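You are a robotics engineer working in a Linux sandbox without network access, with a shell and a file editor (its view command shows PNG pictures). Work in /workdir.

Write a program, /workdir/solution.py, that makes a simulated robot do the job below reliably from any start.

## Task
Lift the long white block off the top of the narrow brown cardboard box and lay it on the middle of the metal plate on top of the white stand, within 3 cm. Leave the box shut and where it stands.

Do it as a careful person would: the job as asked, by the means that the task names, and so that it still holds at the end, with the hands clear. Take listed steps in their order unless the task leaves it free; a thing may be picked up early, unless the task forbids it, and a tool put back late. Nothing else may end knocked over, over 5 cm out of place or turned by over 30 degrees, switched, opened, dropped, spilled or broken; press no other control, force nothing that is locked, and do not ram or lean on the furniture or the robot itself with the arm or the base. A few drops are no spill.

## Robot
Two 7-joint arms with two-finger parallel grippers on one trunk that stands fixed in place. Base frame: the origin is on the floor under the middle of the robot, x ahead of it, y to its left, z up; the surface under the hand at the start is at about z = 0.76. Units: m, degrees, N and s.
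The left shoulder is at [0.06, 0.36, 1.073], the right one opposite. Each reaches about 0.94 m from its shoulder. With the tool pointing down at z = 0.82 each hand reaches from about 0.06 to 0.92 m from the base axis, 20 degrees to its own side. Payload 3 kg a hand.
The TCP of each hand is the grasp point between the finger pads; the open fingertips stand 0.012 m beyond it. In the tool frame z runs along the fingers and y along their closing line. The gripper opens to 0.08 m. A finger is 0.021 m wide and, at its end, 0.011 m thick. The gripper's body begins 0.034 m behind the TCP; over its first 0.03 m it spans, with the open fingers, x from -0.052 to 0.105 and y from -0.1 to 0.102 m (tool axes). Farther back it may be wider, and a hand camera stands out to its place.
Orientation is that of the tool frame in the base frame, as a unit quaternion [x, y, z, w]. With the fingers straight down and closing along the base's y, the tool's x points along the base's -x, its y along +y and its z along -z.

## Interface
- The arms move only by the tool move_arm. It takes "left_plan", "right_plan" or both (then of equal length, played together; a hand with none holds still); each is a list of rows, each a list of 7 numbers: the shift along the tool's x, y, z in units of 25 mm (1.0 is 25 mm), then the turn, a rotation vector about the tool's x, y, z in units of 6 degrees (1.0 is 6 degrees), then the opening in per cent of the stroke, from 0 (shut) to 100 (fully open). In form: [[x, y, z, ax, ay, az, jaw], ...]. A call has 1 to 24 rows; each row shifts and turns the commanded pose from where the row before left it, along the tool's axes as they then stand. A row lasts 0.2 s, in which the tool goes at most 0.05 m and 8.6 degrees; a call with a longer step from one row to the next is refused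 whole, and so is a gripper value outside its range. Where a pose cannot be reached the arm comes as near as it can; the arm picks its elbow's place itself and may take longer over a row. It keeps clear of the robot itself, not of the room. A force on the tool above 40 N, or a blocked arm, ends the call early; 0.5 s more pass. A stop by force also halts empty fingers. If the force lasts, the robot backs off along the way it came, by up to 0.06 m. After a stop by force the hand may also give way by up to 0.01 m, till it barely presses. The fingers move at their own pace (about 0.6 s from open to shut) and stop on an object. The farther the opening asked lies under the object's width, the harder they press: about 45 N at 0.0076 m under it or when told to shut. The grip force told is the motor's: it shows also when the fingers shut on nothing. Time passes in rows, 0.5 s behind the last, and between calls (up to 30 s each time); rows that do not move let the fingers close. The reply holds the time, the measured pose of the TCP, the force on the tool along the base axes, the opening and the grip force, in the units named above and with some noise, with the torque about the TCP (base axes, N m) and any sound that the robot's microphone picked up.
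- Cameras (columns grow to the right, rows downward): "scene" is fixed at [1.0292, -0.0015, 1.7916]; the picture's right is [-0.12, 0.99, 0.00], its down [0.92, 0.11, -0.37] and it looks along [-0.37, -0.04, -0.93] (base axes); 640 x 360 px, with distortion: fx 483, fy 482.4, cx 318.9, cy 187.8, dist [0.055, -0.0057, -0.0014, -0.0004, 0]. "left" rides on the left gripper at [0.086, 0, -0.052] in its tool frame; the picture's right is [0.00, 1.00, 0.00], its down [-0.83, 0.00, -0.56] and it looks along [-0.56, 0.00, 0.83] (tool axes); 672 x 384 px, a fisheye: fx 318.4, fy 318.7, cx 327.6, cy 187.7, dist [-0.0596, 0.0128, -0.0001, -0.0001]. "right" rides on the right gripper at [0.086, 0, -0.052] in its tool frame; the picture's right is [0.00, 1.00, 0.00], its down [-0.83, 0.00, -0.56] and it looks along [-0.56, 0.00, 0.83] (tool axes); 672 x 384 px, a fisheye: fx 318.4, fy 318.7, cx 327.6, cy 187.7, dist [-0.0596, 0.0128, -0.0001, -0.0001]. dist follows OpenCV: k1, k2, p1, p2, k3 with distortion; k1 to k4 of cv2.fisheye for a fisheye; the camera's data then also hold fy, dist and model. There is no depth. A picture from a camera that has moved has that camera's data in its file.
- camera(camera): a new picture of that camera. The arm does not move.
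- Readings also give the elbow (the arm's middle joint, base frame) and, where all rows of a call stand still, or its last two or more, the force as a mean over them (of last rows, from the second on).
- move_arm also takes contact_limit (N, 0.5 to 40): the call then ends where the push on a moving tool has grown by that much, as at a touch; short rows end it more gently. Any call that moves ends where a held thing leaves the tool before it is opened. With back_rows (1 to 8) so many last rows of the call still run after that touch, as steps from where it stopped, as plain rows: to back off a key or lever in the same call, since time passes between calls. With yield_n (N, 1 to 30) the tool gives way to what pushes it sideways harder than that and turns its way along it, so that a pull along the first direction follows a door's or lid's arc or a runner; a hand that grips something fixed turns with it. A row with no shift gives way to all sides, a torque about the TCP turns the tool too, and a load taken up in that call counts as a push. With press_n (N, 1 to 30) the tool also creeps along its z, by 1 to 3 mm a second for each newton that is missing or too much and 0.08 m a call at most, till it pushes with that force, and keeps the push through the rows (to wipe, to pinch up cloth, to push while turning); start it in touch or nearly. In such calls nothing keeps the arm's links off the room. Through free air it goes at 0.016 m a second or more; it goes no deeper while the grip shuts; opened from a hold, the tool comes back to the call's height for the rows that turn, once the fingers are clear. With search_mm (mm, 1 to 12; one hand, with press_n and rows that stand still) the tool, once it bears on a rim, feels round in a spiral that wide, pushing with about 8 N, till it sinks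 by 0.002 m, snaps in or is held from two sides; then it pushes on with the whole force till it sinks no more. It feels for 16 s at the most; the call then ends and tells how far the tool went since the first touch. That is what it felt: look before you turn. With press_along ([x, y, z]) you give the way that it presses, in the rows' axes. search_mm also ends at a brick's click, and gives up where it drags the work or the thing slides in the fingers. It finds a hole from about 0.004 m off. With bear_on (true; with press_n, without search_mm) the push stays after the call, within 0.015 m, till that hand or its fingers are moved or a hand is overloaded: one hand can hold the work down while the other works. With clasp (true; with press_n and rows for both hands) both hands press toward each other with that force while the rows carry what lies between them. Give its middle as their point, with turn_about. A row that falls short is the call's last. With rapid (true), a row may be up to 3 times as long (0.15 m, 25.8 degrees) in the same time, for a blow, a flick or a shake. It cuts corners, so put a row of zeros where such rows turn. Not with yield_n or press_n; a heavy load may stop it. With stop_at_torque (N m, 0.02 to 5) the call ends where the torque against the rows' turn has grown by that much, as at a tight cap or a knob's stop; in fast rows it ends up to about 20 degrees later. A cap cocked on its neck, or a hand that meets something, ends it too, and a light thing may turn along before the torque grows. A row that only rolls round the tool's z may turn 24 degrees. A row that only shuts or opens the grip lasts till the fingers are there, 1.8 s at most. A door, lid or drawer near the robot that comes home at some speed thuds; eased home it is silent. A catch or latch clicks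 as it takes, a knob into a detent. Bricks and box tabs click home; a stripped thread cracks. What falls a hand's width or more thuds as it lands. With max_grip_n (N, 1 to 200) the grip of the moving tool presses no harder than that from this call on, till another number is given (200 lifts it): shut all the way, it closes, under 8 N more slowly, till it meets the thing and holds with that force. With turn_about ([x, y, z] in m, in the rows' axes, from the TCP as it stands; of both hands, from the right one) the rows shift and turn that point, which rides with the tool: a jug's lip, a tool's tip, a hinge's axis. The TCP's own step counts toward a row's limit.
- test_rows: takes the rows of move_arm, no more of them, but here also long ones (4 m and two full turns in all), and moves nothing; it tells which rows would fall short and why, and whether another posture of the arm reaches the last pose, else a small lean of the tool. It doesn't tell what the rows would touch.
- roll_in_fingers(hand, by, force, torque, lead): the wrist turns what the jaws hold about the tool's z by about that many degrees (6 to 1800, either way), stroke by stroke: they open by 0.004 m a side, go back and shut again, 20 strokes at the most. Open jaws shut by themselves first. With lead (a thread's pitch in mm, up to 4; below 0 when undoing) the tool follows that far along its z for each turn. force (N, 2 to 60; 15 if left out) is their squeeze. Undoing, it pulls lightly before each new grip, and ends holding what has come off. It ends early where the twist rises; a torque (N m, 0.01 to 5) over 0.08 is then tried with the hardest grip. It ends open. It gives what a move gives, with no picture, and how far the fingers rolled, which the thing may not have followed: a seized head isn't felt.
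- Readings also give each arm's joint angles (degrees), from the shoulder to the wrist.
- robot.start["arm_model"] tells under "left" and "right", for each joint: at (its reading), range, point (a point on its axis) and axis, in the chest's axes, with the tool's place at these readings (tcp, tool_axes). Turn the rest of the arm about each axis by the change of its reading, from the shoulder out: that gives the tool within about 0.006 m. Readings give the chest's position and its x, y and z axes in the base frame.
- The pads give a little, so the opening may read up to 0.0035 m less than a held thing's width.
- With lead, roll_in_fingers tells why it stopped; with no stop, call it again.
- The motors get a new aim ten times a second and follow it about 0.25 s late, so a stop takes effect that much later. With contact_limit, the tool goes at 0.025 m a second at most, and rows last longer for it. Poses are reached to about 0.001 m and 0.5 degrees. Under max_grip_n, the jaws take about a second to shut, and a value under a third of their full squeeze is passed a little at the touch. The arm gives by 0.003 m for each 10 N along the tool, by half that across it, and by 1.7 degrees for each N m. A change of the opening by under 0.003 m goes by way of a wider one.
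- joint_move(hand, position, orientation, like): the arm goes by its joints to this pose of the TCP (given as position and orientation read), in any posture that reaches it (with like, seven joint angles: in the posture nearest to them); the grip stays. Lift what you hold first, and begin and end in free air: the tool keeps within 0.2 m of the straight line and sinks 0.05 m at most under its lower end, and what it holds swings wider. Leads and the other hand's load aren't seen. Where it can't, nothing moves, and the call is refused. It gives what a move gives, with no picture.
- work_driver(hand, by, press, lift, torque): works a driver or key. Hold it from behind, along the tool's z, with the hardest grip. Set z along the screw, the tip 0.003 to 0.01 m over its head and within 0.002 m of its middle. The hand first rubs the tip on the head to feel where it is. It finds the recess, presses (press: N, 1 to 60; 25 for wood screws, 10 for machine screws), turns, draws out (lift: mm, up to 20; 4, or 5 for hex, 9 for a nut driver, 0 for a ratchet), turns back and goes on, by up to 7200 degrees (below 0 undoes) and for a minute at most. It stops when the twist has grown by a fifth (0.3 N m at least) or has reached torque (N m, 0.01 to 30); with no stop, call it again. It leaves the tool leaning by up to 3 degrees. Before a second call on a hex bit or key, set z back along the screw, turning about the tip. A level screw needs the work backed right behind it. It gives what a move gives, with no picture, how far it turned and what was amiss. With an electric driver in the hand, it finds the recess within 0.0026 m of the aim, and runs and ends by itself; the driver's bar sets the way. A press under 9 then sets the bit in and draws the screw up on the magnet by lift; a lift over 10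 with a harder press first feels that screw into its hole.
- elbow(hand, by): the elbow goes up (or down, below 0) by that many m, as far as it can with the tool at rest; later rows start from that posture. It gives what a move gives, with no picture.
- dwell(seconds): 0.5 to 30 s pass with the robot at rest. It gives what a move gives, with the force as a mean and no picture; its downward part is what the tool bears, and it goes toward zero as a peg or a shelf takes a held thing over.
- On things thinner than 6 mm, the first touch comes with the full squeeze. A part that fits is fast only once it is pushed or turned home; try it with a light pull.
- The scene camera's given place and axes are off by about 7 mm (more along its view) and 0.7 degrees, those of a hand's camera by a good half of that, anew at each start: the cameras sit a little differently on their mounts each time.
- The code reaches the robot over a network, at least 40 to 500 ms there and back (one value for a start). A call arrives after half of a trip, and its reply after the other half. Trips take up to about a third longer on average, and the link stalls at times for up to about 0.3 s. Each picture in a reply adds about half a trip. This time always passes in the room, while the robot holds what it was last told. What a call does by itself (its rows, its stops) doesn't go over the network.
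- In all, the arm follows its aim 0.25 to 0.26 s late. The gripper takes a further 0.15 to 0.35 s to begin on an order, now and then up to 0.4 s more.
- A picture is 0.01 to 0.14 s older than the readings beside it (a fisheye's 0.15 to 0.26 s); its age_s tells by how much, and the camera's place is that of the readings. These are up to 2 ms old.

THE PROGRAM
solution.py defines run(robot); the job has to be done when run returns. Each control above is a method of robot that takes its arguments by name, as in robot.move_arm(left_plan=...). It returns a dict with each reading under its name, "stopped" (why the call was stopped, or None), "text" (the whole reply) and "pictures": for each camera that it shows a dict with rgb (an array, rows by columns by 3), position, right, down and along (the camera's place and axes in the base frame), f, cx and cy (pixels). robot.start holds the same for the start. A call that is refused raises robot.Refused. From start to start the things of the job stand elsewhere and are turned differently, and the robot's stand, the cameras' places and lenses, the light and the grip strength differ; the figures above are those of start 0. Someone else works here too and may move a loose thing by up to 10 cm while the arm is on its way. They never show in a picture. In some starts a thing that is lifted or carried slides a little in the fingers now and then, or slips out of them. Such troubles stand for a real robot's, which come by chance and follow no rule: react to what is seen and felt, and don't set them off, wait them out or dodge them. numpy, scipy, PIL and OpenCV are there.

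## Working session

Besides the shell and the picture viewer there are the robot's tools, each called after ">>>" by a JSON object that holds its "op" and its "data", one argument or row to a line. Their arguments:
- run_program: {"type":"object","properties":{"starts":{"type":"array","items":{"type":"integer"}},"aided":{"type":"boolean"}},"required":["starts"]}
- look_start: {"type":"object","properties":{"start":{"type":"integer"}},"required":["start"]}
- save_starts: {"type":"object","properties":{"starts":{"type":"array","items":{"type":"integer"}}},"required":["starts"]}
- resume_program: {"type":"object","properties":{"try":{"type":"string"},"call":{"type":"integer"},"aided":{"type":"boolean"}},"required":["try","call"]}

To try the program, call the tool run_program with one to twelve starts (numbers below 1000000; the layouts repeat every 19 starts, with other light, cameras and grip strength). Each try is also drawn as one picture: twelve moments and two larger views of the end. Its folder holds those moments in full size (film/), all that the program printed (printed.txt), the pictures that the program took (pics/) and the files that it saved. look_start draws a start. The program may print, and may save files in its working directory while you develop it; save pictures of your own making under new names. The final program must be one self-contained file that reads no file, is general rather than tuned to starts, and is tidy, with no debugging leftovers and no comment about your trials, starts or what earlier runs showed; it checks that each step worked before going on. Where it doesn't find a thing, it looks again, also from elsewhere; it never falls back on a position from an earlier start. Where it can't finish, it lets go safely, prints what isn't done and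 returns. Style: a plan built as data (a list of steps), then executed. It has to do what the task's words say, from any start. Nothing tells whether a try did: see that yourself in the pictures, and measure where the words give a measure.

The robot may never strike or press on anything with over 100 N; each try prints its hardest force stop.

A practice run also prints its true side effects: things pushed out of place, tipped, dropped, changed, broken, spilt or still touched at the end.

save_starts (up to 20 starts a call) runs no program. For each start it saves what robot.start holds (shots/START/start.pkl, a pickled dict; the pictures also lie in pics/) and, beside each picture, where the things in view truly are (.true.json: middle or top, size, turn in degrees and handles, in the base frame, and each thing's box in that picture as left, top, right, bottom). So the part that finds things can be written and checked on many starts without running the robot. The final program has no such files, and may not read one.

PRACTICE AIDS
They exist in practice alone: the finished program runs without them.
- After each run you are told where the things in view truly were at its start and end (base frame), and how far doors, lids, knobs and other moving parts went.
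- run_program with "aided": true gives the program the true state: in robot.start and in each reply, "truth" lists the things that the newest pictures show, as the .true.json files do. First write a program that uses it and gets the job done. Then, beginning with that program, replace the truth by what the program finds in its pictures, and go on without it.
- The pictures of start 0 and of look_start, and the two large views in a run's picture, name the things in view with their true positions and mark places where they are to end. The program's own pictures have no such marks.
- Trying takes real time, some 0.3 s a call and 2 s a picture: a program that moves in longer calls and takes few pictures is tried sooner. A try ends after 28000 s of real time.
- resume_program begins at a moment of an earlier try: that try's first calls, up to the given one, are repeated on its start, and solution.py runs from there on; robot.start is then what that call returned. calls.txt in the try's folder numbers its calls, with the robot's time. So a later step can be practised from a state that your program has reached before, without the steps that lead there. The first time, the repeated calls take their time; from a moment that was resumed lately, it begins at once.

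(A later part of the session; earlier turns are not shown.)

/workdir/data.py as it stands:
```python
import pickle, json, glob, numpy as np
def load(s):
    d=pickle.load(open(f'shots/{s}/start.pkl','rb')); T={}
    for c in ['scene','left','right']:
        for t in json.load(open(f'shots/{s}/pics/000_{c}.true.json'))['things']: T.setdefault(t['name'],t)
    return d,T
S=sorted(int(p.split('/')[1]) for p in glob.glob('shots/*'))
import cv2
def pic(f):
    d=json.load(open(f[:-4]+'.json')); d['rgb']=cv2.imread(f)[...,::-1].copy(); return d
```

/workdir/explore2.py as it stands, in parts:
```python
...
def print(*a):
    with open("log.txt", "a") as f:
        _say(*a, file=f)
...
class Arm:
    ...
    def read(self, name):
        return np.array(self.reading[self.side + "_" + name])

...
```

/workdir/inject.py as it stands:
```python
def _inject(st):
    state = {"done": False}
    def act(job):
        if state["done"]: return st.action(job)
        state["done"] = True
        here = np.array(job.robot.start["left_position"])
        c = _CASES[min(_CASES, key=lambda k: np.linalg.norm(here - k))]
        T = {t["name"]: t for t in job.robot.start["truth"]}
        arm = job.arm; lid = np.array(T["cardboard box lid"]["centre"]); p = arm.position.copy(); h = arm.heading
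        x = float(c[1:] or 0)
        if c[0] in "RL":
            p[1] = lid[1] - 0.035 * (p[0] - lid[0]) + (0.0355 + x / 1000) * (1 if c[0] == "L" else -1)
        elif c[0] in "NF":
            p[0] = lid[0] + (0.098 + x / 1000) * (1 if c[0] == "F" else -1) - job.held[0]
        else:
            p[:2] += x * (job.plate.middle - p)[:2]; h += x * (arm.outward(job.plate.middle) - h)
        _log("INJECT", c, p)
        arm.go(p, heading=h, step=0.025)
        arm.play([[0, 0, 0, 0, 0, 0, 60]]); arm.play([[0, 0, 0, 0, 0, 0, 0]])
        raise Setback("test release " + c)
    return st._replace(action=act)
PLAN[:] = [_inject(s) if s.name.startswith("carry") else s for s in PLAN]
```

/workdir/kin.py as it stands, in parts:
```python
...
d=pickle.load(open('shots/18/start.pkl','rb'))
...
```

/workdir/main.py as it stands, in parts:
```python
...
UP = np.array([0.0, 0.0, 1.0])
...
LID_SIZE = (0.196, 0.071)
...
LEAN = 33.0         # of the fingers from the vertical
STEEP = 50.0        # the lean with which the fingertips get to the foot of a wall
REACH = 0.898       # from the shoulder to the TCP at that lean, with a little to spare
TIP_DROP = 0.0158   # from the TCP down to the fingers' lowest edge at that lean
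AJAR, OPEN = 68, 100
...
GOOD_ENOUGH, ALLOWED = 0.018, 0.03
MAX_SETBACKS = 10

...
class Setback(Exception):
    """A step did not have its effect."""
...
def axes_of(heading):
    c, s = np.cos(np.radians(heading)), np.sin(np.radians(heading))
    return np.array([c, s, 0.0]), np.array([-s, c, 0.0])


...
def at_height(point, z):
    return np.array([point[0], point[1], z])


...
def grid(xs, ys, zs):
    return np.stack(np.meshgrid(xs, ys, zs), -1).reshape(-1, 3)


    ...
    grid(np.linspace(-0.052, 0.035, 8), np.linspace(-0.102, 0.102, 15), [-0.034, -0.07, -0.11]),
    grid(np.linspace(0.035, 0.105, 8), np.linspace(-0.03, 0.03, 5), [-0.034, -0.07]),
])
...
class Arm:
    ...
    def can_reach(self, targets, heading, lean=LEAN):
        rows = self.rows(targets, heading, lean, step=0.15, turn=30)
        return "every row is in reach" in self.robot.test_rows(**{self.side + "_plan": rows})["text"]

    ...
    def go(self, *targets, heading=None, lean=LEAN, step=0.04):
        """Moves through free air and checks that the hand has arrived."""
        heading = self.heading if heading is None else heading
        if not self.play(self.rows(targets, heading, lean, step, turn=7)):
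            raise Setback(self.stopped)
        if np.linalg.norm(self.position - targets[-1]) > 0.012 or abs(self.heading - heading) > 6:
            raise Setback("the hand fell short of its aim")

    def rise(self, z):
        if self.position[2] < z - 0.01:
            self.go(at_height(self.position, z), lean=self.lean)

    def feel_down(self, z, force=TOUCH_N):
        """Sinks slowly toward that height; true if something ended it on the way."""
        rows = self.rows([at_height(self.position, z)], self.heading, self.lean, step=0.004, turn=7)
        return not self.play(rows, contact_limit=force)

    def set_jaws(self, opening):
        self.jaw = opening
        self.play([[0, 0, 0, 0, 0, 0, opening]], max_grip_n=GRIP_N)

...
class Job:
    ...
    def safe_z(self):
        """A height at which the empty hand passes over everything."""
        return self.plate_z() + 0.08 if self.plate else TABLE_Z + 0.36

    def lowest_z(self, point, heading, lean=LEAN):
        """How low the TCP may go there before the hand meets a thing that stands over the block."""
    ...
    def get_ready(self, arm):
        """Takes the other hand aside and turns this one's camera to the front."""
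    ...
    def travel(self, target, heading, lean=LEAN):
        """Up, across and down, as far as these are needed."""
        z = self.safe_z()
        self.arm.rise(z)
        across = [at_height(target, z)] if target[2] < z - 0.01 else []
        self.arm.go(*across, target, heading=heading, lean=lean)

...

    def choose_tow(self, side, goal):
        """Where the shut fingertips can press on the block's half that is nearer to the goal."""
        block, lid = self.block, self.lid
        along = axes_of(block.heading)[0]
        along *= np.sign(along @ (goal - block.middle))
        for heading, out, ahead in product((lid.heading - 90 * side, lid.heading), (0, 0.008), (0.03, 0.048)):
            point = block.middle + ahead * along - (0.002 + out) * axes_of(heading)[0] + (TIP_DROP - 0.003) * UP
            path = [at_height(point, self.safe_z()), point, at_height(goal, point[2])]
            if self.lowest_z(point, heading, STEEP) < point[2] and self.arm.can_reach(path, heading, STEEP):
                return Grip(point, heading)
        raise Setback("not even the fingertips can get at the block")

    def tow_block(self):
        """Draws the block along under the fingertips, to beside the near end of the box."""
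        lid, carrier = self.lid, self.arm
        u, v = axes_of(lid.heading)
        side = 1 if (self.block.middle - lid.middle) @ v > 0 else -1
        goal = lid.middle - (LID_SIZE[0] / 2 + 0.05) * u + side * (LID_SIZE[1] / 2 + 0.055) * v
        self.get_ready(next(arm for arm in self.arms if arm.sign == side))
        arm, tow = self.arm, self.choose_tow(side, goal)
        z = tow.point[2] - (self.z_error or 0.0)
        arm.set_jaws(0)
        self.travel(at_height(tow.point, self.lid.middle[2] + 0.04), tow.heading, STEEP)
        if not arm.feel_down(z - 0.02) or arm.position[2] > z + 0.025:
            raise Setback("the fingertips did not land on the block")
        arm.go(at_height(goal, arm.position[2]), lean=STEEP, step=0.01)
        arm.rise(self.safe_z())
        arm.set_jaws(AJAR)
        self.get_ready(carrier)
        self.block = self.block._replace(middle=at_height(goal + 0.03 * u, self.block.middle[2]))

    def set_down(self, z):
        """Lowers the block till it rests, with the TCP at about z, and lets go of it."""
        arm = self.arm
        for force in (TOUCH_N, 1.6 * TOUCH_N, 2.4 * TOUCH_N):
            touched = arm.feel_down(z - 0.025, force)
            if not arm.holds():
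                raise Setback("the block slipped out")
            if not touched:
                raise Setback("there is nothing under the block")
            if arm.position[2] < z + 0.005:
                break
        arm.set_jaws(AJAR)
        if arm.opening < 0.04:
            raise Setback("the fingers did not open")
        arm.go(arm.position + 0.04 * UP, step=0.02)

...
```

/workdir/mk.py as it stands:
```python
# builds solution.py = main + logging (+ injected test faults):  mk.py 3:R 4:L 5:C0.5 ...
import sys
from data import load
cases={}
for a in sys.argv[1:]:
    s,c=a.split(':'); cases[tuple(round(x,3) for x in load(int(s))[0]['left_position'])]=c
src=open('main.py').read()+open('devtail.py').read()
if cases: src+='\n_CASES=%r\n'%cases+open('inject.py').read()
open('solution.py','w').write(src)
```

```bash
cd /workdir; sed -n 470,480p main.py; python3 - <<'E'
s=open('main.py').read()
old=s[s.index('    def choose_tow('):s.index('    def set_down(')]
new='''    def choose_tow(self, side, goal):
        """Where and at what lean the shut fingertips can press on the block's half that is
        nearer to the goal. The hand faces the box's wall."""
        block = self.block
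        heading = self.lid.heading + 270 * side
        along = axes_of(block.heading)[0]
        along *= np.sign(along @ (goal - block.middle))
        for out, ahead, lean in product((0.002, 0.009), (0.025, 0.042, 0.055), TOW_LEANS):
            point = block.middle + ahead * along - out * axes_of(heading)[0] + (TIP_DROP - 0.003) * UP
            path = [at_height(point, self.safe_z()), point, at_height(goal, point[2])]
            if self.lowest_z(point, heading, lean) < point[2] and self.arm.can_reach(path, heading, lean):
                return point, heading, lean
        raise Setback("not even the fingertips can get at the block")

    def tow_block(self):
        """Draws the block along under the fingertips, to beside the near end of the box."""
        lid, carrier = self.lid, self.arm
        u, v = axes_of(lid.heading)
        side = 1 if (self.block.middle - lid.middle) @ v > 0 else -1
        goal = lid.middle - (LID_SIZE[0] / 2 + 0.05) * u + side * (LID_SIZE[1] / 2 + 0.055) * v
        self.get_ready(next(arm for arm in self.arms if arm.sign == side))
        arm = self.arm
        point, heading, lean = self.choose_tow(side, goal)
        z = point[2] - (self.z_error or 0.0)
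        arm.set_jaws(0)
        self.travel(at_height(point, lid.middle[2] + 0.04), heading, lean)
        if not arm.feel_down(z - 0.02) or arm.position[2] > z + 0.025:
            raise Setback("the fingertips did not land on the block")
        arm.go(at_height(goal, arm.position[2]), lean=lean, step=0.01)
        arm.rise(self.safe_z())
        arm.set_jaws(AJAR)
        self.get_ready(carrier)
        self.block = self.block._replace(middle=at_height(goal + 0.03 * u, self.block.middle[2]))

'''
s=s.replace(old,new)
s=s.replace('STEEP = 50.0        # the lean with which the fingertips get to the foot of a wall','TOW_LEANS = (50.0, 42.0, 35.0)  # with these the fingertips get to the foot of a wall')
s=s.replace("    grid(np.linspace(0.035, 0.105, 8), np.linspace(-0.03, 0.03, 5), [-0.034, -0.07]),","    grid(np.linspace(0.07, 0.105, 4), np.linspace(-0.02, 0.02, 5), [-0.045, -0.08]),")
open('main.py','w').write(s)
E
grep -n STEEP main.py; cat t14.py; cat scan.py; ls runs | tail -20
```

```text
        """Spots from which the plate doesn't glare."""
        u, v = axes_of(self.arm.outward(self.plate.middle))
        return [(self.plate.middle - 0.04 * u + side * 0.13 * v, self.plate_z() + 0.13)
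                for side in (self.arm.sign, -self.arm.sign)]

    def white_block(self, view, near, within):
        """The likeliest white bar, leaving out the stand's own white edges."""
        stand, bars = self.stand(), []
        for bar in white_bars(view):
            ray = bar.middle - view.place
            at_top = view.place + ray * (stand.middle[2] - view.place[2]) / ray[2]
import main as X, re, sys, time
from data import *
from multiprocessing import Pool
cv2.setNumThreads(1)
def one(a):
    f,ze,b,lid=a; v=X.View(pic(f))
    r1=X.block_on(v,[lid+[0,0,ze]],0.12,0.002,fill=X.dark_grey)
    t=X.at_height(v.place,X.TABLE_Z+ze)
    r=X.block_on(v,[t,t+0.017*X.UP],0.2,0.002,fill=X.dark_grey,lighter=True)
    return '%s lid%.2f %s%.2f w%d z%.3f (%d)'%(f[5:-10].replace('/pics/',' ').replace('start',''),r1.score,'+' if X.apart(r.middle,b)<0.02 else '-',r.score,r.size[1]*1000,r.middle[2]-ze,X.apart(v.place,b)*100)
jobs=[]
for d in sys.argv[1:]:
    t=open(d+'/log.txt').read(); s=int(d.split('start')[1])
    ze=float(re.search(r'zerr (\S+)',t).group(1)); b=np.array(eval(re.findall(r'\[\((\[[^\]]*\]), ',t[t.index('INJECT'):])[3]))
    lid=np.array(load(s)[1]['cardboard box lid']['centre'])
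    fs=sorted(glob.glob(d+'/pics/*right.png')); jobs+=[(f,ze,b,lid) for f in fs[2:3]+fs[5:9]]
t=time.time()
with Pool(2) as p:
    for r in p.imap(one,jobs): print(r)
print((time.time()-t)/len(jobs)*2)

def run(robot):
    job = Job(robot); out = open("scan.txt", "w")
    R, L = job.arms
    job.get_ready(R)
    def scan(arm, pts, hs):
        for p in pts:
            for lean in (-15, 35, 50):
                row = ""
                for h in hs:
                    p = np.array(p); goal = np.array([p[0] - 0.17, p[1] + 0.04 * arm.sign, p[2]])
                    row += "+" if arm.can_reach([at_height(p, 1.01), p, goal], h, lean) else "."
                print(arm.side, p, lean, row, file=out, flush=True)
    hs = [-300, -285, -273, -260, -245, -93, 45, 60, 75, 87]
    print(hs, file=out)
    scan(R, [(0.6, -0.06, 0.805), (0.7, -0.06, 0.805), (0.75, 0.0, 0.805), (0.6, 0.14, 0.805), (0.7, 0.14, 0.805)], hs)
    job.get_ready(L)
    scan(L, [(0.6, 0.07, 0.79), (0.75, 0.12, 0.79), (0.6, 0.27, 0.79), (0.7, 0.27, 0.79)], [-h - 6 for h in hs])
    R.go(np.array([0.5, -0.15, 1.1]), heading=0, lean=0)
    # the left camera looks back along -x of the tool: point that at the right hand
    L.go(np.array([0.5, 0.15, 1.13]), heading=90, lean=-45)
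    robot.camera(camera="left")
    print(R.position, R.turned.as_quat(), file=out, flush=True)
012_start32
012_start33
012_start34
012_start35
012_start36
012_start37
012_start38
013_start10
013_start13
013_start14
013_start16
013_start2
013_start3
013_start4
014_start10
014_start14
014_start16
014_start2
014_start3
015_start21
```

```bash
cd /workdir; python3 mk.py 10:R2 4:R6 2:L2 14:L6 3:C0.3 16:C0.5 13:C0.75 && sed -i 's/^MAX_SETBACKS = 10/MAX_SETBACKS = 3/' solution.py && python3 -c "import ast;ast.parse(open('solution.py').read())" && python3 -m pyflakes main.py 2>/dev/null; echo ok
```

```text
ok
```

>>> {"op": "run_program", "data": {
  "starts": [10,4],
  "aided": true
}}

```text
start 10: the program ran to its end; ended at 214 s after 114 calls; force stops 1, the hardest at 40 N; side effects: white block was dropped, not set down; picture: runs/016_start10/film.png
truly, at the start (base frame, m): white block middle [0.671, -0.014, 0.883]; mounting plate top [0.9, -0.19, 0.928], turned -90.0 degrees; cardboard box lid middle [0.661, 0.005, 0.874], turned to -0.0 degrees (shut 0.0, open 150.0); cardboard box middle [0.657, 0.005, 0.816], turned -93.0 degrees; usb lead middle [0.666, 0.154, 0.764]; data plug middle [0.612, 0.306, 0.764], turned 30.0 degrees; flat usb plug middle [0.516, 0.306, 0.764], turned -5.0 degrees; data lead middle [0.767, 0.093, 0.766]; jog button middle [0.68, 0.42, 0.803], slid to -0.0 (shut 0.0, open 0.003); red stop knob middle [0.742, 0.42, 0.819], slid to 0.0 (shut 0.0, open 0.007); jog pendant middle [0.71, 0.42, 0.78], turned -90.0 degrees
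truly, at the end (base frame, m): white block middle [0.653, -0.056, 0.785]; mounting plate top [0.9, -0.19, 0.928], turned -90.0 degrees; cardboard box lid middle [0.661, 0.005, 0.874], turned to -0.0 degrees (shut 0.0, open 150.0); yellow sticky flag middle [0.599, -0.219, 0.779], turned 178.0 degrees; black board middle [0.634, -0.226, 0.768], turned -92.0 degrees; yellow sticky flag middle [0.535, -0.202, 0.777], turned 85.0 degrees; control box power switch middle [0.802, -0.236, 0.796], turned to 9.0 degrees (shut -9.0, open 9.0); cardboard box middle [0.657, 0.005, 0.816], turned -93.0 degrees; white stand middle [0.958, -0.195, 0.844], turned -90.0 degrees; control box middle [0.88, -0.198, 0.798], turned -90.0 degrees
truly, parts that move: cardboard box lid turns from 0 (shut) to 150 (open) degrees: -0 at the start, -0 to -0 on the way, -0 at the end; jog button slides from 0 (shut) to 3 (open) mm: -0 at the start, -0 to -0 on the way, -0 at the end; red stop knob slides from 0 (shut) to 7 (open) mm: 0 at the start, 0 to 0 on the way, 0 at the end; control box power switch turns from -9 (shut) to 9 (open) degrees: 9 at the start, 9 to 9 on the way, 9 at the end; self test button slides from 0 (shut) to 2 (open) mm: -0 at the start, -0 to -0 on the way, -0 at the end; home button slides from 0 (shut) to 2 (open) mm: -0 at the start, -0 to -0 on the way, -0 at the end; clear button slides from 0 (shut) to 2 (open) mm: -0 at the start, -0 to -0 on the way, -0 at the end
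Could not carry the block: test release R2.
Could not reach the block: the hand can't get at the block where it lies.
Could not make room to grip it: the hand fell short of its aim.
Could not reach the block: stopped in row 20 (right hand): the force on the tool passed its limit at 40 N (the readings are from after the stop); the commanded pose is now the measured one.
Not done: reach the block, grip the block, lift the block, carry the block, lay the block on the plate, check where it lies, withdraw.

start 4: the program ran to its end; ended at 154 s after 86 calls; force stops 0; side effects: none; picture: runs/016_start4/film.png
truly, at the start (base frame, m): white block middle [0.627, -0.016, 0.883]; mounting plate top [0.9, -0.19, 0.928], turned -90.0 degrees; cardboard box lid middle [0.661, 0.005, 0.874], turned to -0.0 degrees (shut 0.0, open 150.0); cardboard box middle [0.657, 0.005, 0.816], turned -93.0 degrees; yellow sticky flag middle [0.599, -0.219, 0.779], turned 178.0 degrees; black board middle [0.634, -0.227, 0.768], turned -92.0 degrees; yellow sticky flag middle [0.535, -0.202, 0.777], turned 85.0 degrees; usb lead middle [0.666, 0.154, 0.764]; flat usb plug middle [0.516, 0.306, 0.764], turned -5.0 degrees; data plug middle [0.612, 0.305, 0.764], turned 30.0 degrees; yellow sticky flag middle [0.574, -0.468, 0.76], turned 138.0 degrees; data lead middle [0.767, 0.092, 0.766]; white stand middle [0.958, -0.195, 0.844], turned -90.0 degrees; control box middle [0.88, -0.198, 0.798], turned -90.0 degrees; small screwdriver middle [0.613, -0.544, 0.767], turned -53.0 degrees
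truly, at the end (base frame, m): white block middle [0.895, -0.193, 0.936]; mounting plate top [0.9, -0.19, 0.928], turned -90.0 degrees; cardboard box lid middle [0.661, 0.005, 0.874], turned to -0.0 degrees (shut 0.0, open 150.0); yellow sticky flag middle [0.599, -0.219, 0.779], turned 178.0 degrees; black board middle [0.634, -0.227, 0.768], turned -92.0 degrees; yellow sticky flag middle [0.535, -0.202, 0.777], turned 85.0 degrees; cardboard box middle [0.657, 0.005, 0.816], turned -93.0 degrees; white stand middle [0.958, -0.195, 0.844], turned -90.0 degrees; control box middle [0.88, -0.198, 0.798], turned -90.0 degrees
truly, parts that move: cardboard box lid turns from 0 (shut) to 150 (open) degrees: -0 at the start, -0 to -0 on the way, -0 at the end; self test button slides from 0 (shut) to 2 (open) mm: -0 at the start, -0 to -0 on the way, -0 at the end; home button slides from 0 (shut) to 2 (open) mm: -0 at the start, -0 to -0 on the way, -0 at the end; clear button slides from 0 (shut) to 2 (open) mm: -0 at the start, -0 to -0 on the way, -0 at the end; control box power switch turns from -9 (shut) to 9 (open) degrees: 9 at the start, 9 to 9 on the way, 9 at the end
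Could not lift the block: stopped in row 5 (right hand): the held thing left the tool; the commanded pose is now the measured one.
Could not carry the block: test release R6.
The block lies 0.2 cm from the plate's middle.
Done.
```

```bash
cd /workdir; sed -n '/INJECT/,$p' runs/016_start10/log.txt | cut -c1-230; echo; sed -n '/INJECT/,$p' runs/016_start4/log.txt | cut -c1-200 | head -50
```

```text
INJECT R2 [ 0.6708 -0.0328  0.9759]
   mv 32.2 r [0.6714, -0.0316, 0.9754] 0.0225 7.4  [([0.67, -0.032, 0.966], 0.975)]
   mv 33.6 r [0.6714, -0.0314, 0.9754] 0.0473 0.2  [([0.667, -0.058, 0.785], 0.793)]
   mv 37.6 r [0.6714, -0.0314, 0.9754] 0.0 15.3  [([0.667, -0.058, 0.785], 0.793)]
find the block
   dwell {'seconds': 0.5} [([0.667, -0.058, 0.785], 0.793)]
   mv 40.4 r [0.6714, -0.0314, 0.9754] 0.0546 0.0  [([0.667, -0.058, 0.785], 0.793)]
   camera {'camera': 'scene'} [([0.667, -0.058, 0.785], 0.793)]
   mv 43.0 r [0.6714, -0.0318, 1.0079] 0.0546 0.1  [([0.667, -0.058, 0.785], 0.793)]
   mv 44.7 r [0.6283, -0.0544, 1.0878] 0.0546 0.0  [([0.667, -0.058, 0.785], 0.793)]
   camera {'camera': 'right'} [([0.667, -0.058, 0.785], 0.793)]
  -> Seen(middle=array([ 0.6688, -0.055 ,  0.8015]), heading=0.0, size=(0.117, 0.024), score=0.578786313533783) 
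measure the block
   mv 52.5 r [0.6247, -0.0764, 1.0197] 0.0546 0.3  [([0.667, -0.058, 0.785], 0.793)]
   camera {'camera': 'right'} [([0.667, -0.058, 0.785], 0.793)]
   mv 62.2 r [0.6289, -0.0405, 1.1197] 0.0546 0.1  [([0.667, -0.058, 0.785], 0.793)]
   camera {'camera': 'right'} [([0.667, -0.058, 0.785], 0.793)]
  -> Seen(middle=array([ 0.6699, -0.0564,  0.8015]), heading=0.0, size=(0.117, 0.024), score=0.5802027583122253) Seen(middle=array([0.6564, 0.0057, 0.8858]), heading=-3.0, size=(0.196, 0.071), score=0.6189174652099609)
make room to grip it
   test right hand would fall short: row 6, 7, 8, 9, 10, 11, 12, 13 (row 6: the arm is stretched; short by 0.008 m and 21.0 degrees; another posture of the arm reaches the last pose)
   test right hand would fall short: row 6, 7, 8, 9, 10 (row 6: the arm is stretched; short by 0.005 m and 14.0 degrees; another posture of the arm reaches the last pose)
   test right hand would fall short: row 6, 7, 8, 9, 10, 11 (row 6: the arm is stretched; short by 0.006 m and 17.0 degrees; another posture of the arm reaches the last pose)
   test right hand would fall short: row 6, 7, 8, 9 (row 6: the arm is stretched; short by 0.002 m and 7.0 degrees; another posture of the arm reaches the last pose)
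   test right hand would fall short: row 6, 7, 8, 9, 10, 11 (row 6: the arm is stretched; short by 0.005 m and 13.0 degrees; another posture of the arm reaches the last pose)
   test right hand would fall short: row 7 (row 7: the arm is stretched; short by 0.008 m and 25.0 degrees; another posture of the arm reaches the last pose)
   test right hand would fall short: row 6, 7, 8, 9, 10, 11, 12, 13 (row 6: the arm is stretched; short by 0.008 m and 20.0 degrees; another posture of the arm reaches the last pose)
   test right hand would fall short: row 6, 7, 8, 9, 10 (row 6: the arm is stretched; short by 0.004 m and 12.0 degrees; another posture of the arm reaches the last pose)
   test right hand would fall short: row 6, 7, 8, 9, 10, 11 (row 6: the arm is stretched; short by 0.005 m and 14.0 degrees; another posture of the arm reaches the last pose)
   test right hand would fall short: row 6, 7, 8 (row 6: the arm is stretched; short by 0.002 m and 5.0 degrees; another posture of the arm reaches the last pose)
   test right hand would fall short: row 6, 7, 8, 9, 10 (row 6: the arm is stretched; short by 0.004 m and 11.0 degrees; another posture of the arm reaches the last pose)
   test right hand would fall short: row 7 (row 7: the arm is stretched; short by 0.007 m and 21.0 degrees; another posture of the arm reaches the last pose)
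   mv 72.3 r [0.6289, -0.0404, 1.1197] 0.0 21.1  [([0.667, -0.058, 0.785], 0.793)]
   mv 77.8 r [0.6203, -0.0536, 1.0587] 0.0 21.8  [([0.667, -0.058, 0.785], 0.793)]
   mv 83.2 r [0.614, -0.0641, 0.9248] 0.0 21.6  [([0.667, -0.058, 0.785], 0.793)]
   mv 88.8 r [0.6134, -0.066, 0.8293] 0.0 21.5  [([0.667, -0.058, 0.785], 0.793)]
   mv 91.2 r [0.6139, -0.0666, 0.8078] 0.0 21.4 stopped in row 8 (right hand): the force on the tool changed by as much as  [([0.668, -0.058, 0.785], 0.793)]
   mv 94.4 r [0.5034, -0.0771, 0.8072] 0.0 21.2  [([0.653, -0.056, 0.785], 0.793)]
   mv 96.3 r [0.5046, -0.0771, 1.0072] 0.0 21.5  [([0.653, -0.056, 0.785], 0.793)]
   mv 97.9 r [0.5045, -0.077, 1.0071] 0.0543 0.0  [([0.653, -0.056, 0.785], 0.793)]
   mv 103.8 r [0.4963, -0.0911, 1.0129] 0.0543 0.2  [([0.653, -0.056, 0.785], 0.793)]
   mv 108.6 r [0.4892, -0.1026, 1.0171] 0.0543 0.0  [([0.653, -0.056, 0.785], 0.793)]
   camera {'camera': 'right'} [([0.653, -0.056, 0.785], 0.793)]
   mv 117.4 r [0.6284, -0.0384, 1.1217] 0.0543 0.1  [([0.653, -0.056, 0.785], 0.793)]
   camera {'camera': 'right'} [([0.653, -0.056, 0.785], 0.793)]
reach the block
  !! OutOfReach("the hand can't get at the block where it lies")
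  -> Seen(middle=array([ 0.6516, -0.055 ,  0.8015]), heading=-6.0, size=(0.117, 0.024), score=0.5293822288513184) Seen(middle=array([0.6564, 0.0057, 0.8858]), heading=-3.0, size=(0.196, 0.071), score=0.6187360286712646)
find the block
   camera {'camera': 'scene'} [([0.653, -0.056, 0.785], 0.793)]
   mv 120.8 r [0.5851, -0.0646, 1.0878] 0.0543 0.1  [([0.653, -0.056, 0.785], 0.793)]
   camera {'camera': 'right'} [([0.653, -0.056, 0.785], 0.793)]
  -> Seen(middle=array([ 0.6543, -0.0541,  0.8015]), heading=-3.0, size=(0.117, 0.024), score=0.5910804271697998) Seen(middle=array([0.6564, 0.0057, 0.8858]), heading=-3.0, size=(0.196, 0.071), score=0.6187360286712646)
measure the block
   mv 128.6 r [0.6084, -0.0772, 1.0178] 0.0543 0.2  [([0.653, -0.056, 0.785], 0.793)]
   camera {'camera': 'right'} [([0.653, -0.056, 0.785], 0.793)]
   mv 136.8 r [0.6297, -0.0366, 1.1193] 0.0543 0.0  [([0.653, -0.056, 0.785], 0.793)]
   camera {'camera': 'right'} [([0.653, -0.056, 0.785], 0.793)]
  -> Seen(middle=array([ 0.6559, -0.0554,  0.8015]), heading=-3.0, size=(0.117, 0.024), score=0.5883232355117798) Seen(middle=array([0.6564, 0.0057, 0.8858]), heading=-3.0, size=(0.196, 0.071), score=0.6182302832603455)
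make room to grip it
   test right hand would fall short: row 6, 7, 8, 9, 10, 11, 12, 13 (row 6: the arm is stretched; short by 0.007 m and 20.0 degrees; another posture of the arm reaches the last pose)
   test right hand would fall short: row 6, 7, 8, 9 (row 6: the arm is stretched; short by 0.004 m and 11.0 degrees; another posture of the arm reaches the last pose)
   test right hand would fall short: row 6, 7, 8, 9, 10, 11 (row 6: the arm is stretched; short by 0.005 m and 15.0 degrees; another posture of the arm reaches the last pose)
   test right hand would fall short: row 6, 7, 8 (row 6: the arm is stretched; short by 0.002 m and 4.0 degrees; another posture of the arm reaches the last pose)
   test right hand would fall short: row 6, 7, 8, 9, 10 (row 6: the arm is stretched; short by 0.005 m and 13.0 degrees; another posture of the arm reaches the last pose)
   mv 144.1 r [0.6297, -0.0367, 1.1191] 0.0 32.5  [([0.653, -0.056, 0.785], 0.793)]
   mv 149.8 r [0.6138, -0.0442, 1.0587] 0.0 32.6  [([0.653, -0.056, 0.785], 0.793)]
   mv 152.0 r [0.6106, -0.0457, 1.0533] 0.0 32.8  [([0.653, -0.056, 0.785], 0.793)]
  !! Setback('the hand fell short of its aim')
choose an arm
measure the plate
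   mv 158.7 r [0.8302, -0.203, 1.068] 0.0 32.5  [([0.653, -0.056, 0.785], 0.793)]
   camera {'camera': 'right'} [([0.653, -0.056, 0.785], 0.793)]
  -> Seen(middle=array([ 0.8962, -0.1898,  0.9353]), heading=0.16143492137677326, size=(0.18, 0.18), score=9.453159697070179)
find the block
   dwell {'seconds': 0.5} [([0.653, -0.056, 0.785], 0.793)]
   mv 163.2 r [0.8316, -0.2044, 1.0682] 0.0543 0.0  [([0.653, -0.056, 0.785], 0.793)]
   camera {'camera': 'scene'} [([0.653, -0.056, 0.785], 0.793)]
   mv 165.2 r [0.7815, -0.2136, 1.0865] 0.0543 0.0  [([0.653, -0.056, 0.785], 0.793)]
   camera {'camera': 'right'} [([0.653, -0.056, 0.785], 0.793)]
   camera {'camera': 'scene'} [([0.653, -0.056, 0.785], 0.793)]
   mv 177.1 r [0.8339, -0.3255, 1.0583] 0.0543 0.0  [([0.653, -0.056, 0.785], 0.793)]
   camera {'camera': 'right'} [([0.653, -0.056, 0.785], 0.793)]
  -> Seen(middle=array([ 0.9974, -0.4313,  0.7925]), heading=-30.0, size=(0.117, 0.016), score=0.3450322151184082) Seen(middle=array([0.6564, 0.0057, 0.8858]), heading=-3.0, size=(0.196, 0.071), score=0.6182302832603455)
measure the block
   mv 188.5 r [0.947, -0.4276, 1.0141] 0.0543 0.1  [([0.653, -0.056, 0.785], 0.793)]
   camera {'camera': 'right'} [([0.653, -0.056, 0.785], 0.793)]
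   mv 196.9 r [0.9478, -0.4262, 1.0971] 0.0543 0.1  [([0.653, -0.056, 0.785], 0.793)]
   camera {'camera': 'right'} [([0.653, -0.056, 0.785], 0.793)]
   mv 201.3 r [0.6299, -0.0395, 1.1191] 0.0543 0.1  [([0.653, -0.056, 0.785], 0.793)]
   camera {'camera': 'right'} [([0.653, -0.056, 0.785], 0.793)]
  -> Seen(middle=array([ 0.943 , -0.5321,  0.7726]), heading=6.482400894165039, size=(0.117, 0.013605896560546168), score=2) Seen(middle=array([0.6565, 0.0077, 0.8858]), heading=-3.0, size=(0.196, 0.071), score=0.6270784735679626)
make room to grip it
   test right hand would fall short: row 6 (row 6: the arm is stretched; short by 0.097 m and 0.0 degrees; no clear posture reaches the last pose from here)
   test right hand would fall short: row 6 (row 6: the arm is stretched; short by 0.03 m and 0.0 degrees; no clear posture reaches the last pose from here)
reach the block
   test right hand would fall short: row 6 (row 6: the arm is stretched; short by 0.097 m and 0.0 degrees; no clear posture reaches the last pose from here)
   test right hand would fall short: row 6 (row 6: the arm is stretched; short by 0.03 m and 0.0 degrees; no clear posture reaches the last pose from here)
   mv 209.2 r [0.9158, -0.532, 0.8676] 0.0542 0.0 stopped in row 20 (right hand): the force on the tool passed its limit at 4 [([0.653, -0.056, 0.785], 0.793)]
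  !! Setback('stopped in row 20 (right hand): the force on the tool passed its limit at 40 N (the readings are from after the stop); the commanded pose is now the measured one')
  -> Seen(middle=array([ 0.943 , -0.5321,  0.7726]), heading=6.482400894165039, size=(0.117, 0.013605896560546168), score=2) Seen(middle=array([0.6565, 0.0077, 0.8858]), heading=-3.0, size=(0.196, 0.071), score=0.6270784735679626)
   mv 210.8 r [0.9174, -0.5337, 1.0049] 0.0543 0.0  [([0.653, -0.056, 0.785], 0.793)]
   mv 214.1 r [0.6179, -0.2404, 1.1483] 0.0543 0.1  [([0.653, -0.056, 0.785], 0.793)]

INJECT R6 [ 0.6245 -0.0352  0.9757]
   mv 56.4 r [0.6234, -0.0336, 0.9768] 0.0225 5.9  [([0.626, -0.034, 0.968], 0.976)]
   mv 58.0 r [0.6234, -0.0339, 0.9769] 0.0477 0.0  [([0.624, -0.092, 0.785], 0.793)]
   mv 61.5 r [0.6234, -0.0339, 0.9769] 0.0 0.0  [([0.624, -0.092, 0.785], 0.793)]
find the block
   dwell {'seconds': 0.5} [([0.624, -0.092, 0.785], 0.793)]
   mv 64.5 r [0.6234, -0.0339, 0.9769] 0.0544 0.0  [([0.624, -0.092, 0.785], 0.793)]
   camera {'camera': 'scene'} [([0.624, -0.092, 0.785], 0.793)]
  -> Seen(middle=array([ 0.6216, -0.0963,  0.8211]), heading=176.92359924316406, size=(0.117, 0.02501515251170644), score=23) 
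measure the block
   mv 66.4 r [0.6247, -0.0347, 1.0056] 0.0544 0.1  [([0.624, -0.092, 0.785], 0.793)]
   mv 68.2 r [0.5773, -0.1164, 1.017] 0.0544 0.0  [([0.624, -0.092, 0.785], 0.793)]
   camera {'camera': 'right'} [([0.624, -0.092, 0.785], 0.793)]
   mv 70.7 r [0.5808, -0.0457, 1.1199] 0.0544 0.1  [([0.624, -0.092, 0.785], 0.793)]
   camera {'camera': 'right'} [([0.624, -0.092, 0.785], 0.793)]
  -> Seen(middle=array([ 0.6211, -0.0922,  0.8023]), heading=178.09017181396484, size=(0.117, 0.02443336582491734), score=20) Seen(middle=array([0.6524, 0.0051, 0.8817]), heading=-3.0, size=(0.196, 0.
make room to grip it
   mv 76.2 r [0.5809, -0.0458, 1.1197] 0.0 6.2  [([0.624, -0.092, 0.785], 0.793)]
   mv 81.8 r [0.5891, -0.0696, 1.06] 0.0 6.1  [([0.624, -0.092, 0.785], 0.793)]
   mv 87.5 r [0.5969, -0.0938, 0.9489] 0.0 6.1  [([0.624, -0.092, 0.785], 0.793)]
   mv 88.7 r [0.5961, -0.0923, 0.9195] 0.0 6.3  [([0.624, -0.092, 0.785], 0.793)]
   mv 94.3 r [0.5958, -0.0939, 0.8273] 0.0 6.4  [([0.624, -0.092, 0.785], 0.793)]
   mv 96.5 r [0.5958, -0.0938, 0.8071] 0.0 6.1 stopped in row 7 (right hand): the force on the tool changed by as much as  [([0.624, -0.092, 0.785], 0.793)]
   mv 99.3 r [0.4984, -0.0779, 0.8078] 0.0 6.3  [([0.527, -0.076, 0.785], 0.793)]
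   mv 101.1 r [0.5006, -0.0792, 1.006] 0.0 5.9  [([0.527, -0.076, 0.785], 0.793)]
   mv 102.8 r [0.5008, -0.0792, 1.006] 0.055 0.0  [([0.527, -0.076, 0.785], 0.793)]
   mv 108.7 r [0.4933, -0.0916, 1.0124] 0.055 0.1  [([0.527, -0.076, 0.785], 0.793)]
   mv 113.9 r [0.4863, -0.1025, 1.0181] 0.055 0.1  [([0.527, -0.076, 0.785], 0.793)]
   camera {'camera': 'right'} [([0.527, -0.076, 0.785], 0.793)]
   mv 116.4 r [0.5828, -0.0446, 1.1211] 0.055 0.1  [([0.527, -0.076, 0.785], 0.793)]
   camera {'camera': 'right'} [([0.527, -0.076, 0.785], 0.793)]
reach the block
   mv 120.8 r [0.496, -0.0739, 0.8578] 0.055 0.1  [([0.527, -0.076, 0.785], 0.793)]
   camera {'camera': 'right'} [([0.527, -0.076, 0.785], 0.793)]
   mv 122.7 r [0.5236, -0.0756, 0.8533] 0.055 0.0  [([0.527, -0.076, 0.785], 0.793)]
   mv 127.0 r [0.5237, -0.0776, 0.7929] 0.055 0.4 stopped in row 17 (right hand): the force on the tool changed by as much as [([0.527, -0.076, 0.785], 0.793)]
   mv 128.0 r [0.5243, -0.0752, 0.7939] 0.055 0.1  [([0.527, -0.076, 0.785], 0.793)]
  -> Seen(middle=array([ 0.5236, -0.0759,  0.7993]), heading=177.88792419433594, size=(0.117, 0.024405406075226475), score=22) Seen(middle=array([0.6524, 0.0051, 0.8817]), heading=-3.0, size=(0.196, 0
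grip the block
   mv 130.9 r [0.5242, -0.0752, 0.7943] 0.0226 7.7  [([0.527, -0.076, 0.785], 0.793)]
lift the block
   mv 133.7 r [0.5244, -0.0741, 0.9755] 0.0225 8.0  [([0.527, -0.074, 0.966], 0.975)]
   camera {'camera': 'right'} [([0.527, -0.074, 0.966], 0.975)]
  -> held [-0.0009  0.0004] sag 0.0008 zerr 0.0063395812726589895
carry the block
   mv 138.4 r [0.8918, -0.1933, 0.9756] 0.0225 7.0  [([0.894, -0.193, 0.967], 0.975)]
lay the block on the plate
   mv 141.2 r [0.8931, -0.1926, 0.9449] 0.0224 8.0 stopped in row 10 (right hand): the force on the tool changed by as much as [([0.896, -0.192, 0.936], 0.944)]
   mv 142.6 r [0.8925, -0.1935, 0.9447] 0.0546 0.0  [([0.895, -0.193, 0.936], 0.944)]
   mv 144.1 r [0.893, -0.1928, 0.9853] 0.0546 0.1  [([0.895, -0.193, 0.936], 0.944)]
```

View /workdir/runs/016_start10/film.png

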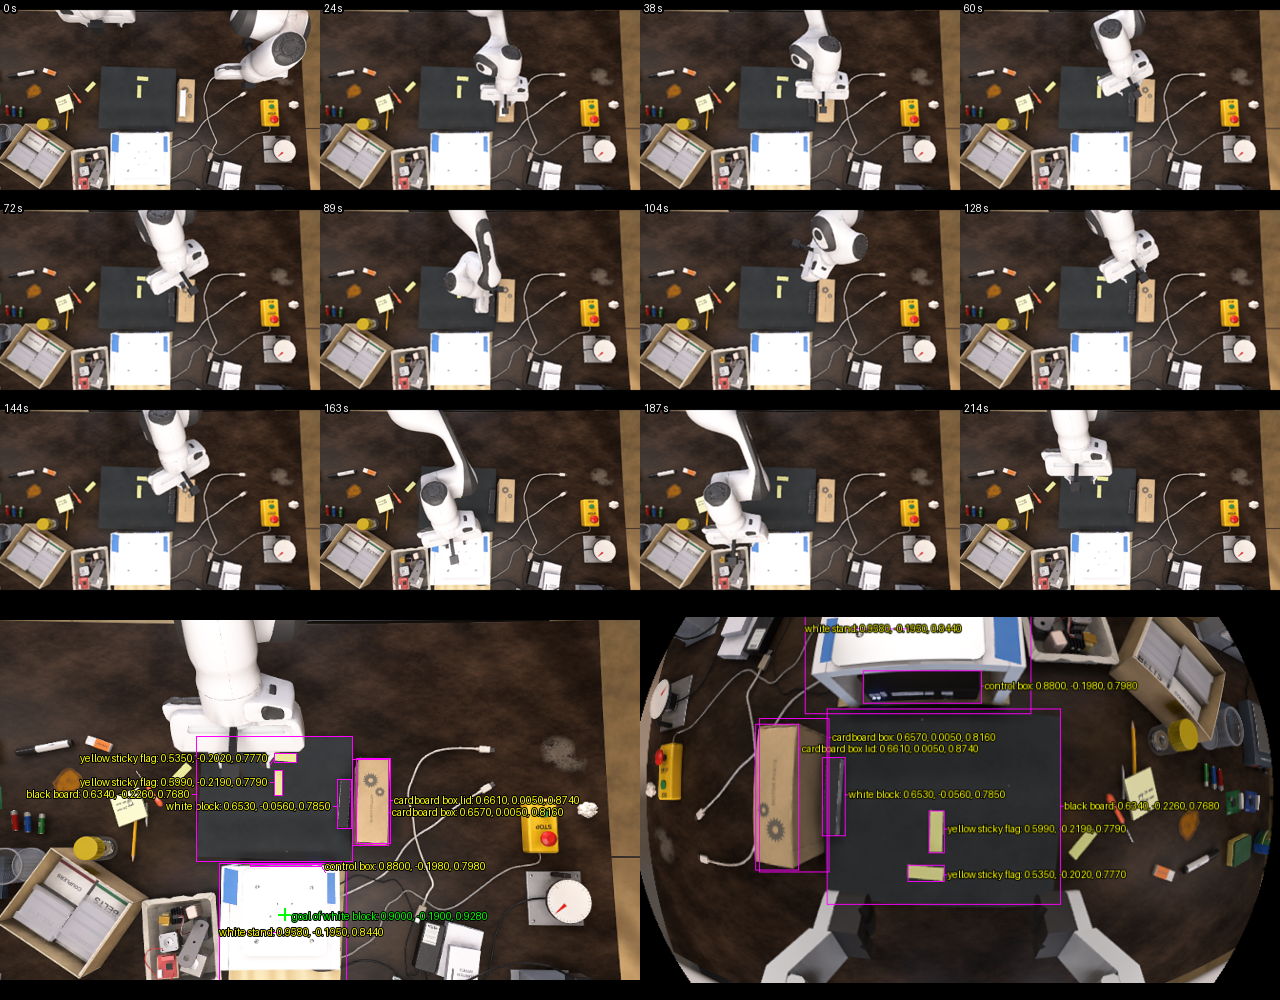

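```bash
cd /workdir; cat runs/015_start21/scan.txt; python3 - <<'E'
from kin import *
m=d['arm_model']['right']; print(m['range'])
E
```

```text
[-300, -285, -273, -260, -245, -93, 45, 60, 75, 87]
right [ 0.6   -0.06   0.805] -15 ++++++++++
right [ 0.6   -0.06   0.805] 35 ++++++++++
right [ 0.6   -0.06   0.805] 50 +++++++++.
right [ 0.7   -0.06   0.805] -15 .++++++++.
right [ 0.7   -0.06   0.805] 35 +++++++++.
right [ 0.7   -0.06   0.805] 50 +++++.++..
right [0.75  0.    0.805] -15 ...+++....
right [0.75  0.    0.805] 35 +++...+++.
right [0.75  0.    0.805] 50 +......+..
right [0.6   0.14  0.805] -15 ..++++++++
right [0.6   0.14  0.805] 35 +++++.++++
right [0.6   0.14  0.805] 50 +++++.+.++
right [0.7   0.14  0.805] -15 .....+....
right [0.7   0.14  0.805] 35 +++...+++.
right [0.7   0.14  0.805] 50 ......+++.
left [0.6  0.07 0.79] -15 ++++++++++
left [0.6  0.07 0.79] 35 +++++++++.
left [0.6  0.07 0.79] 50 ++++++++..
left [0.75 0.12 0.79] -15 ++++++++..
left [0.75 0.12 0.79] 35 ++++++++..
left [0.75 0.12 0.79] 50 ++...++...
left [0.6  0.27 0.79] -15 +++++++++.
left [0.6  0.27 0.79] 35 ++++++++..
left [0.6  0.27 0.79] 50 +++++++...
left [0.7  0.27 0.79] -15 ++++++++..
left [0.7  0.27 0.79] 35 +++++++...
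left [0.7  0.27 0.79] 50 +++++++...
[ 0.5008 -0.1478  1.0993] [ 0.9999945  -0.00099999  0.00099999  0.00299998]
[[-164.0, 164.0], [-99.0, 99.0], [-164.0, 164.0], [6.0, 174.0], [-164.0, 164.0], [-33.0, 179.0], [-209.0, 119.0]]
```

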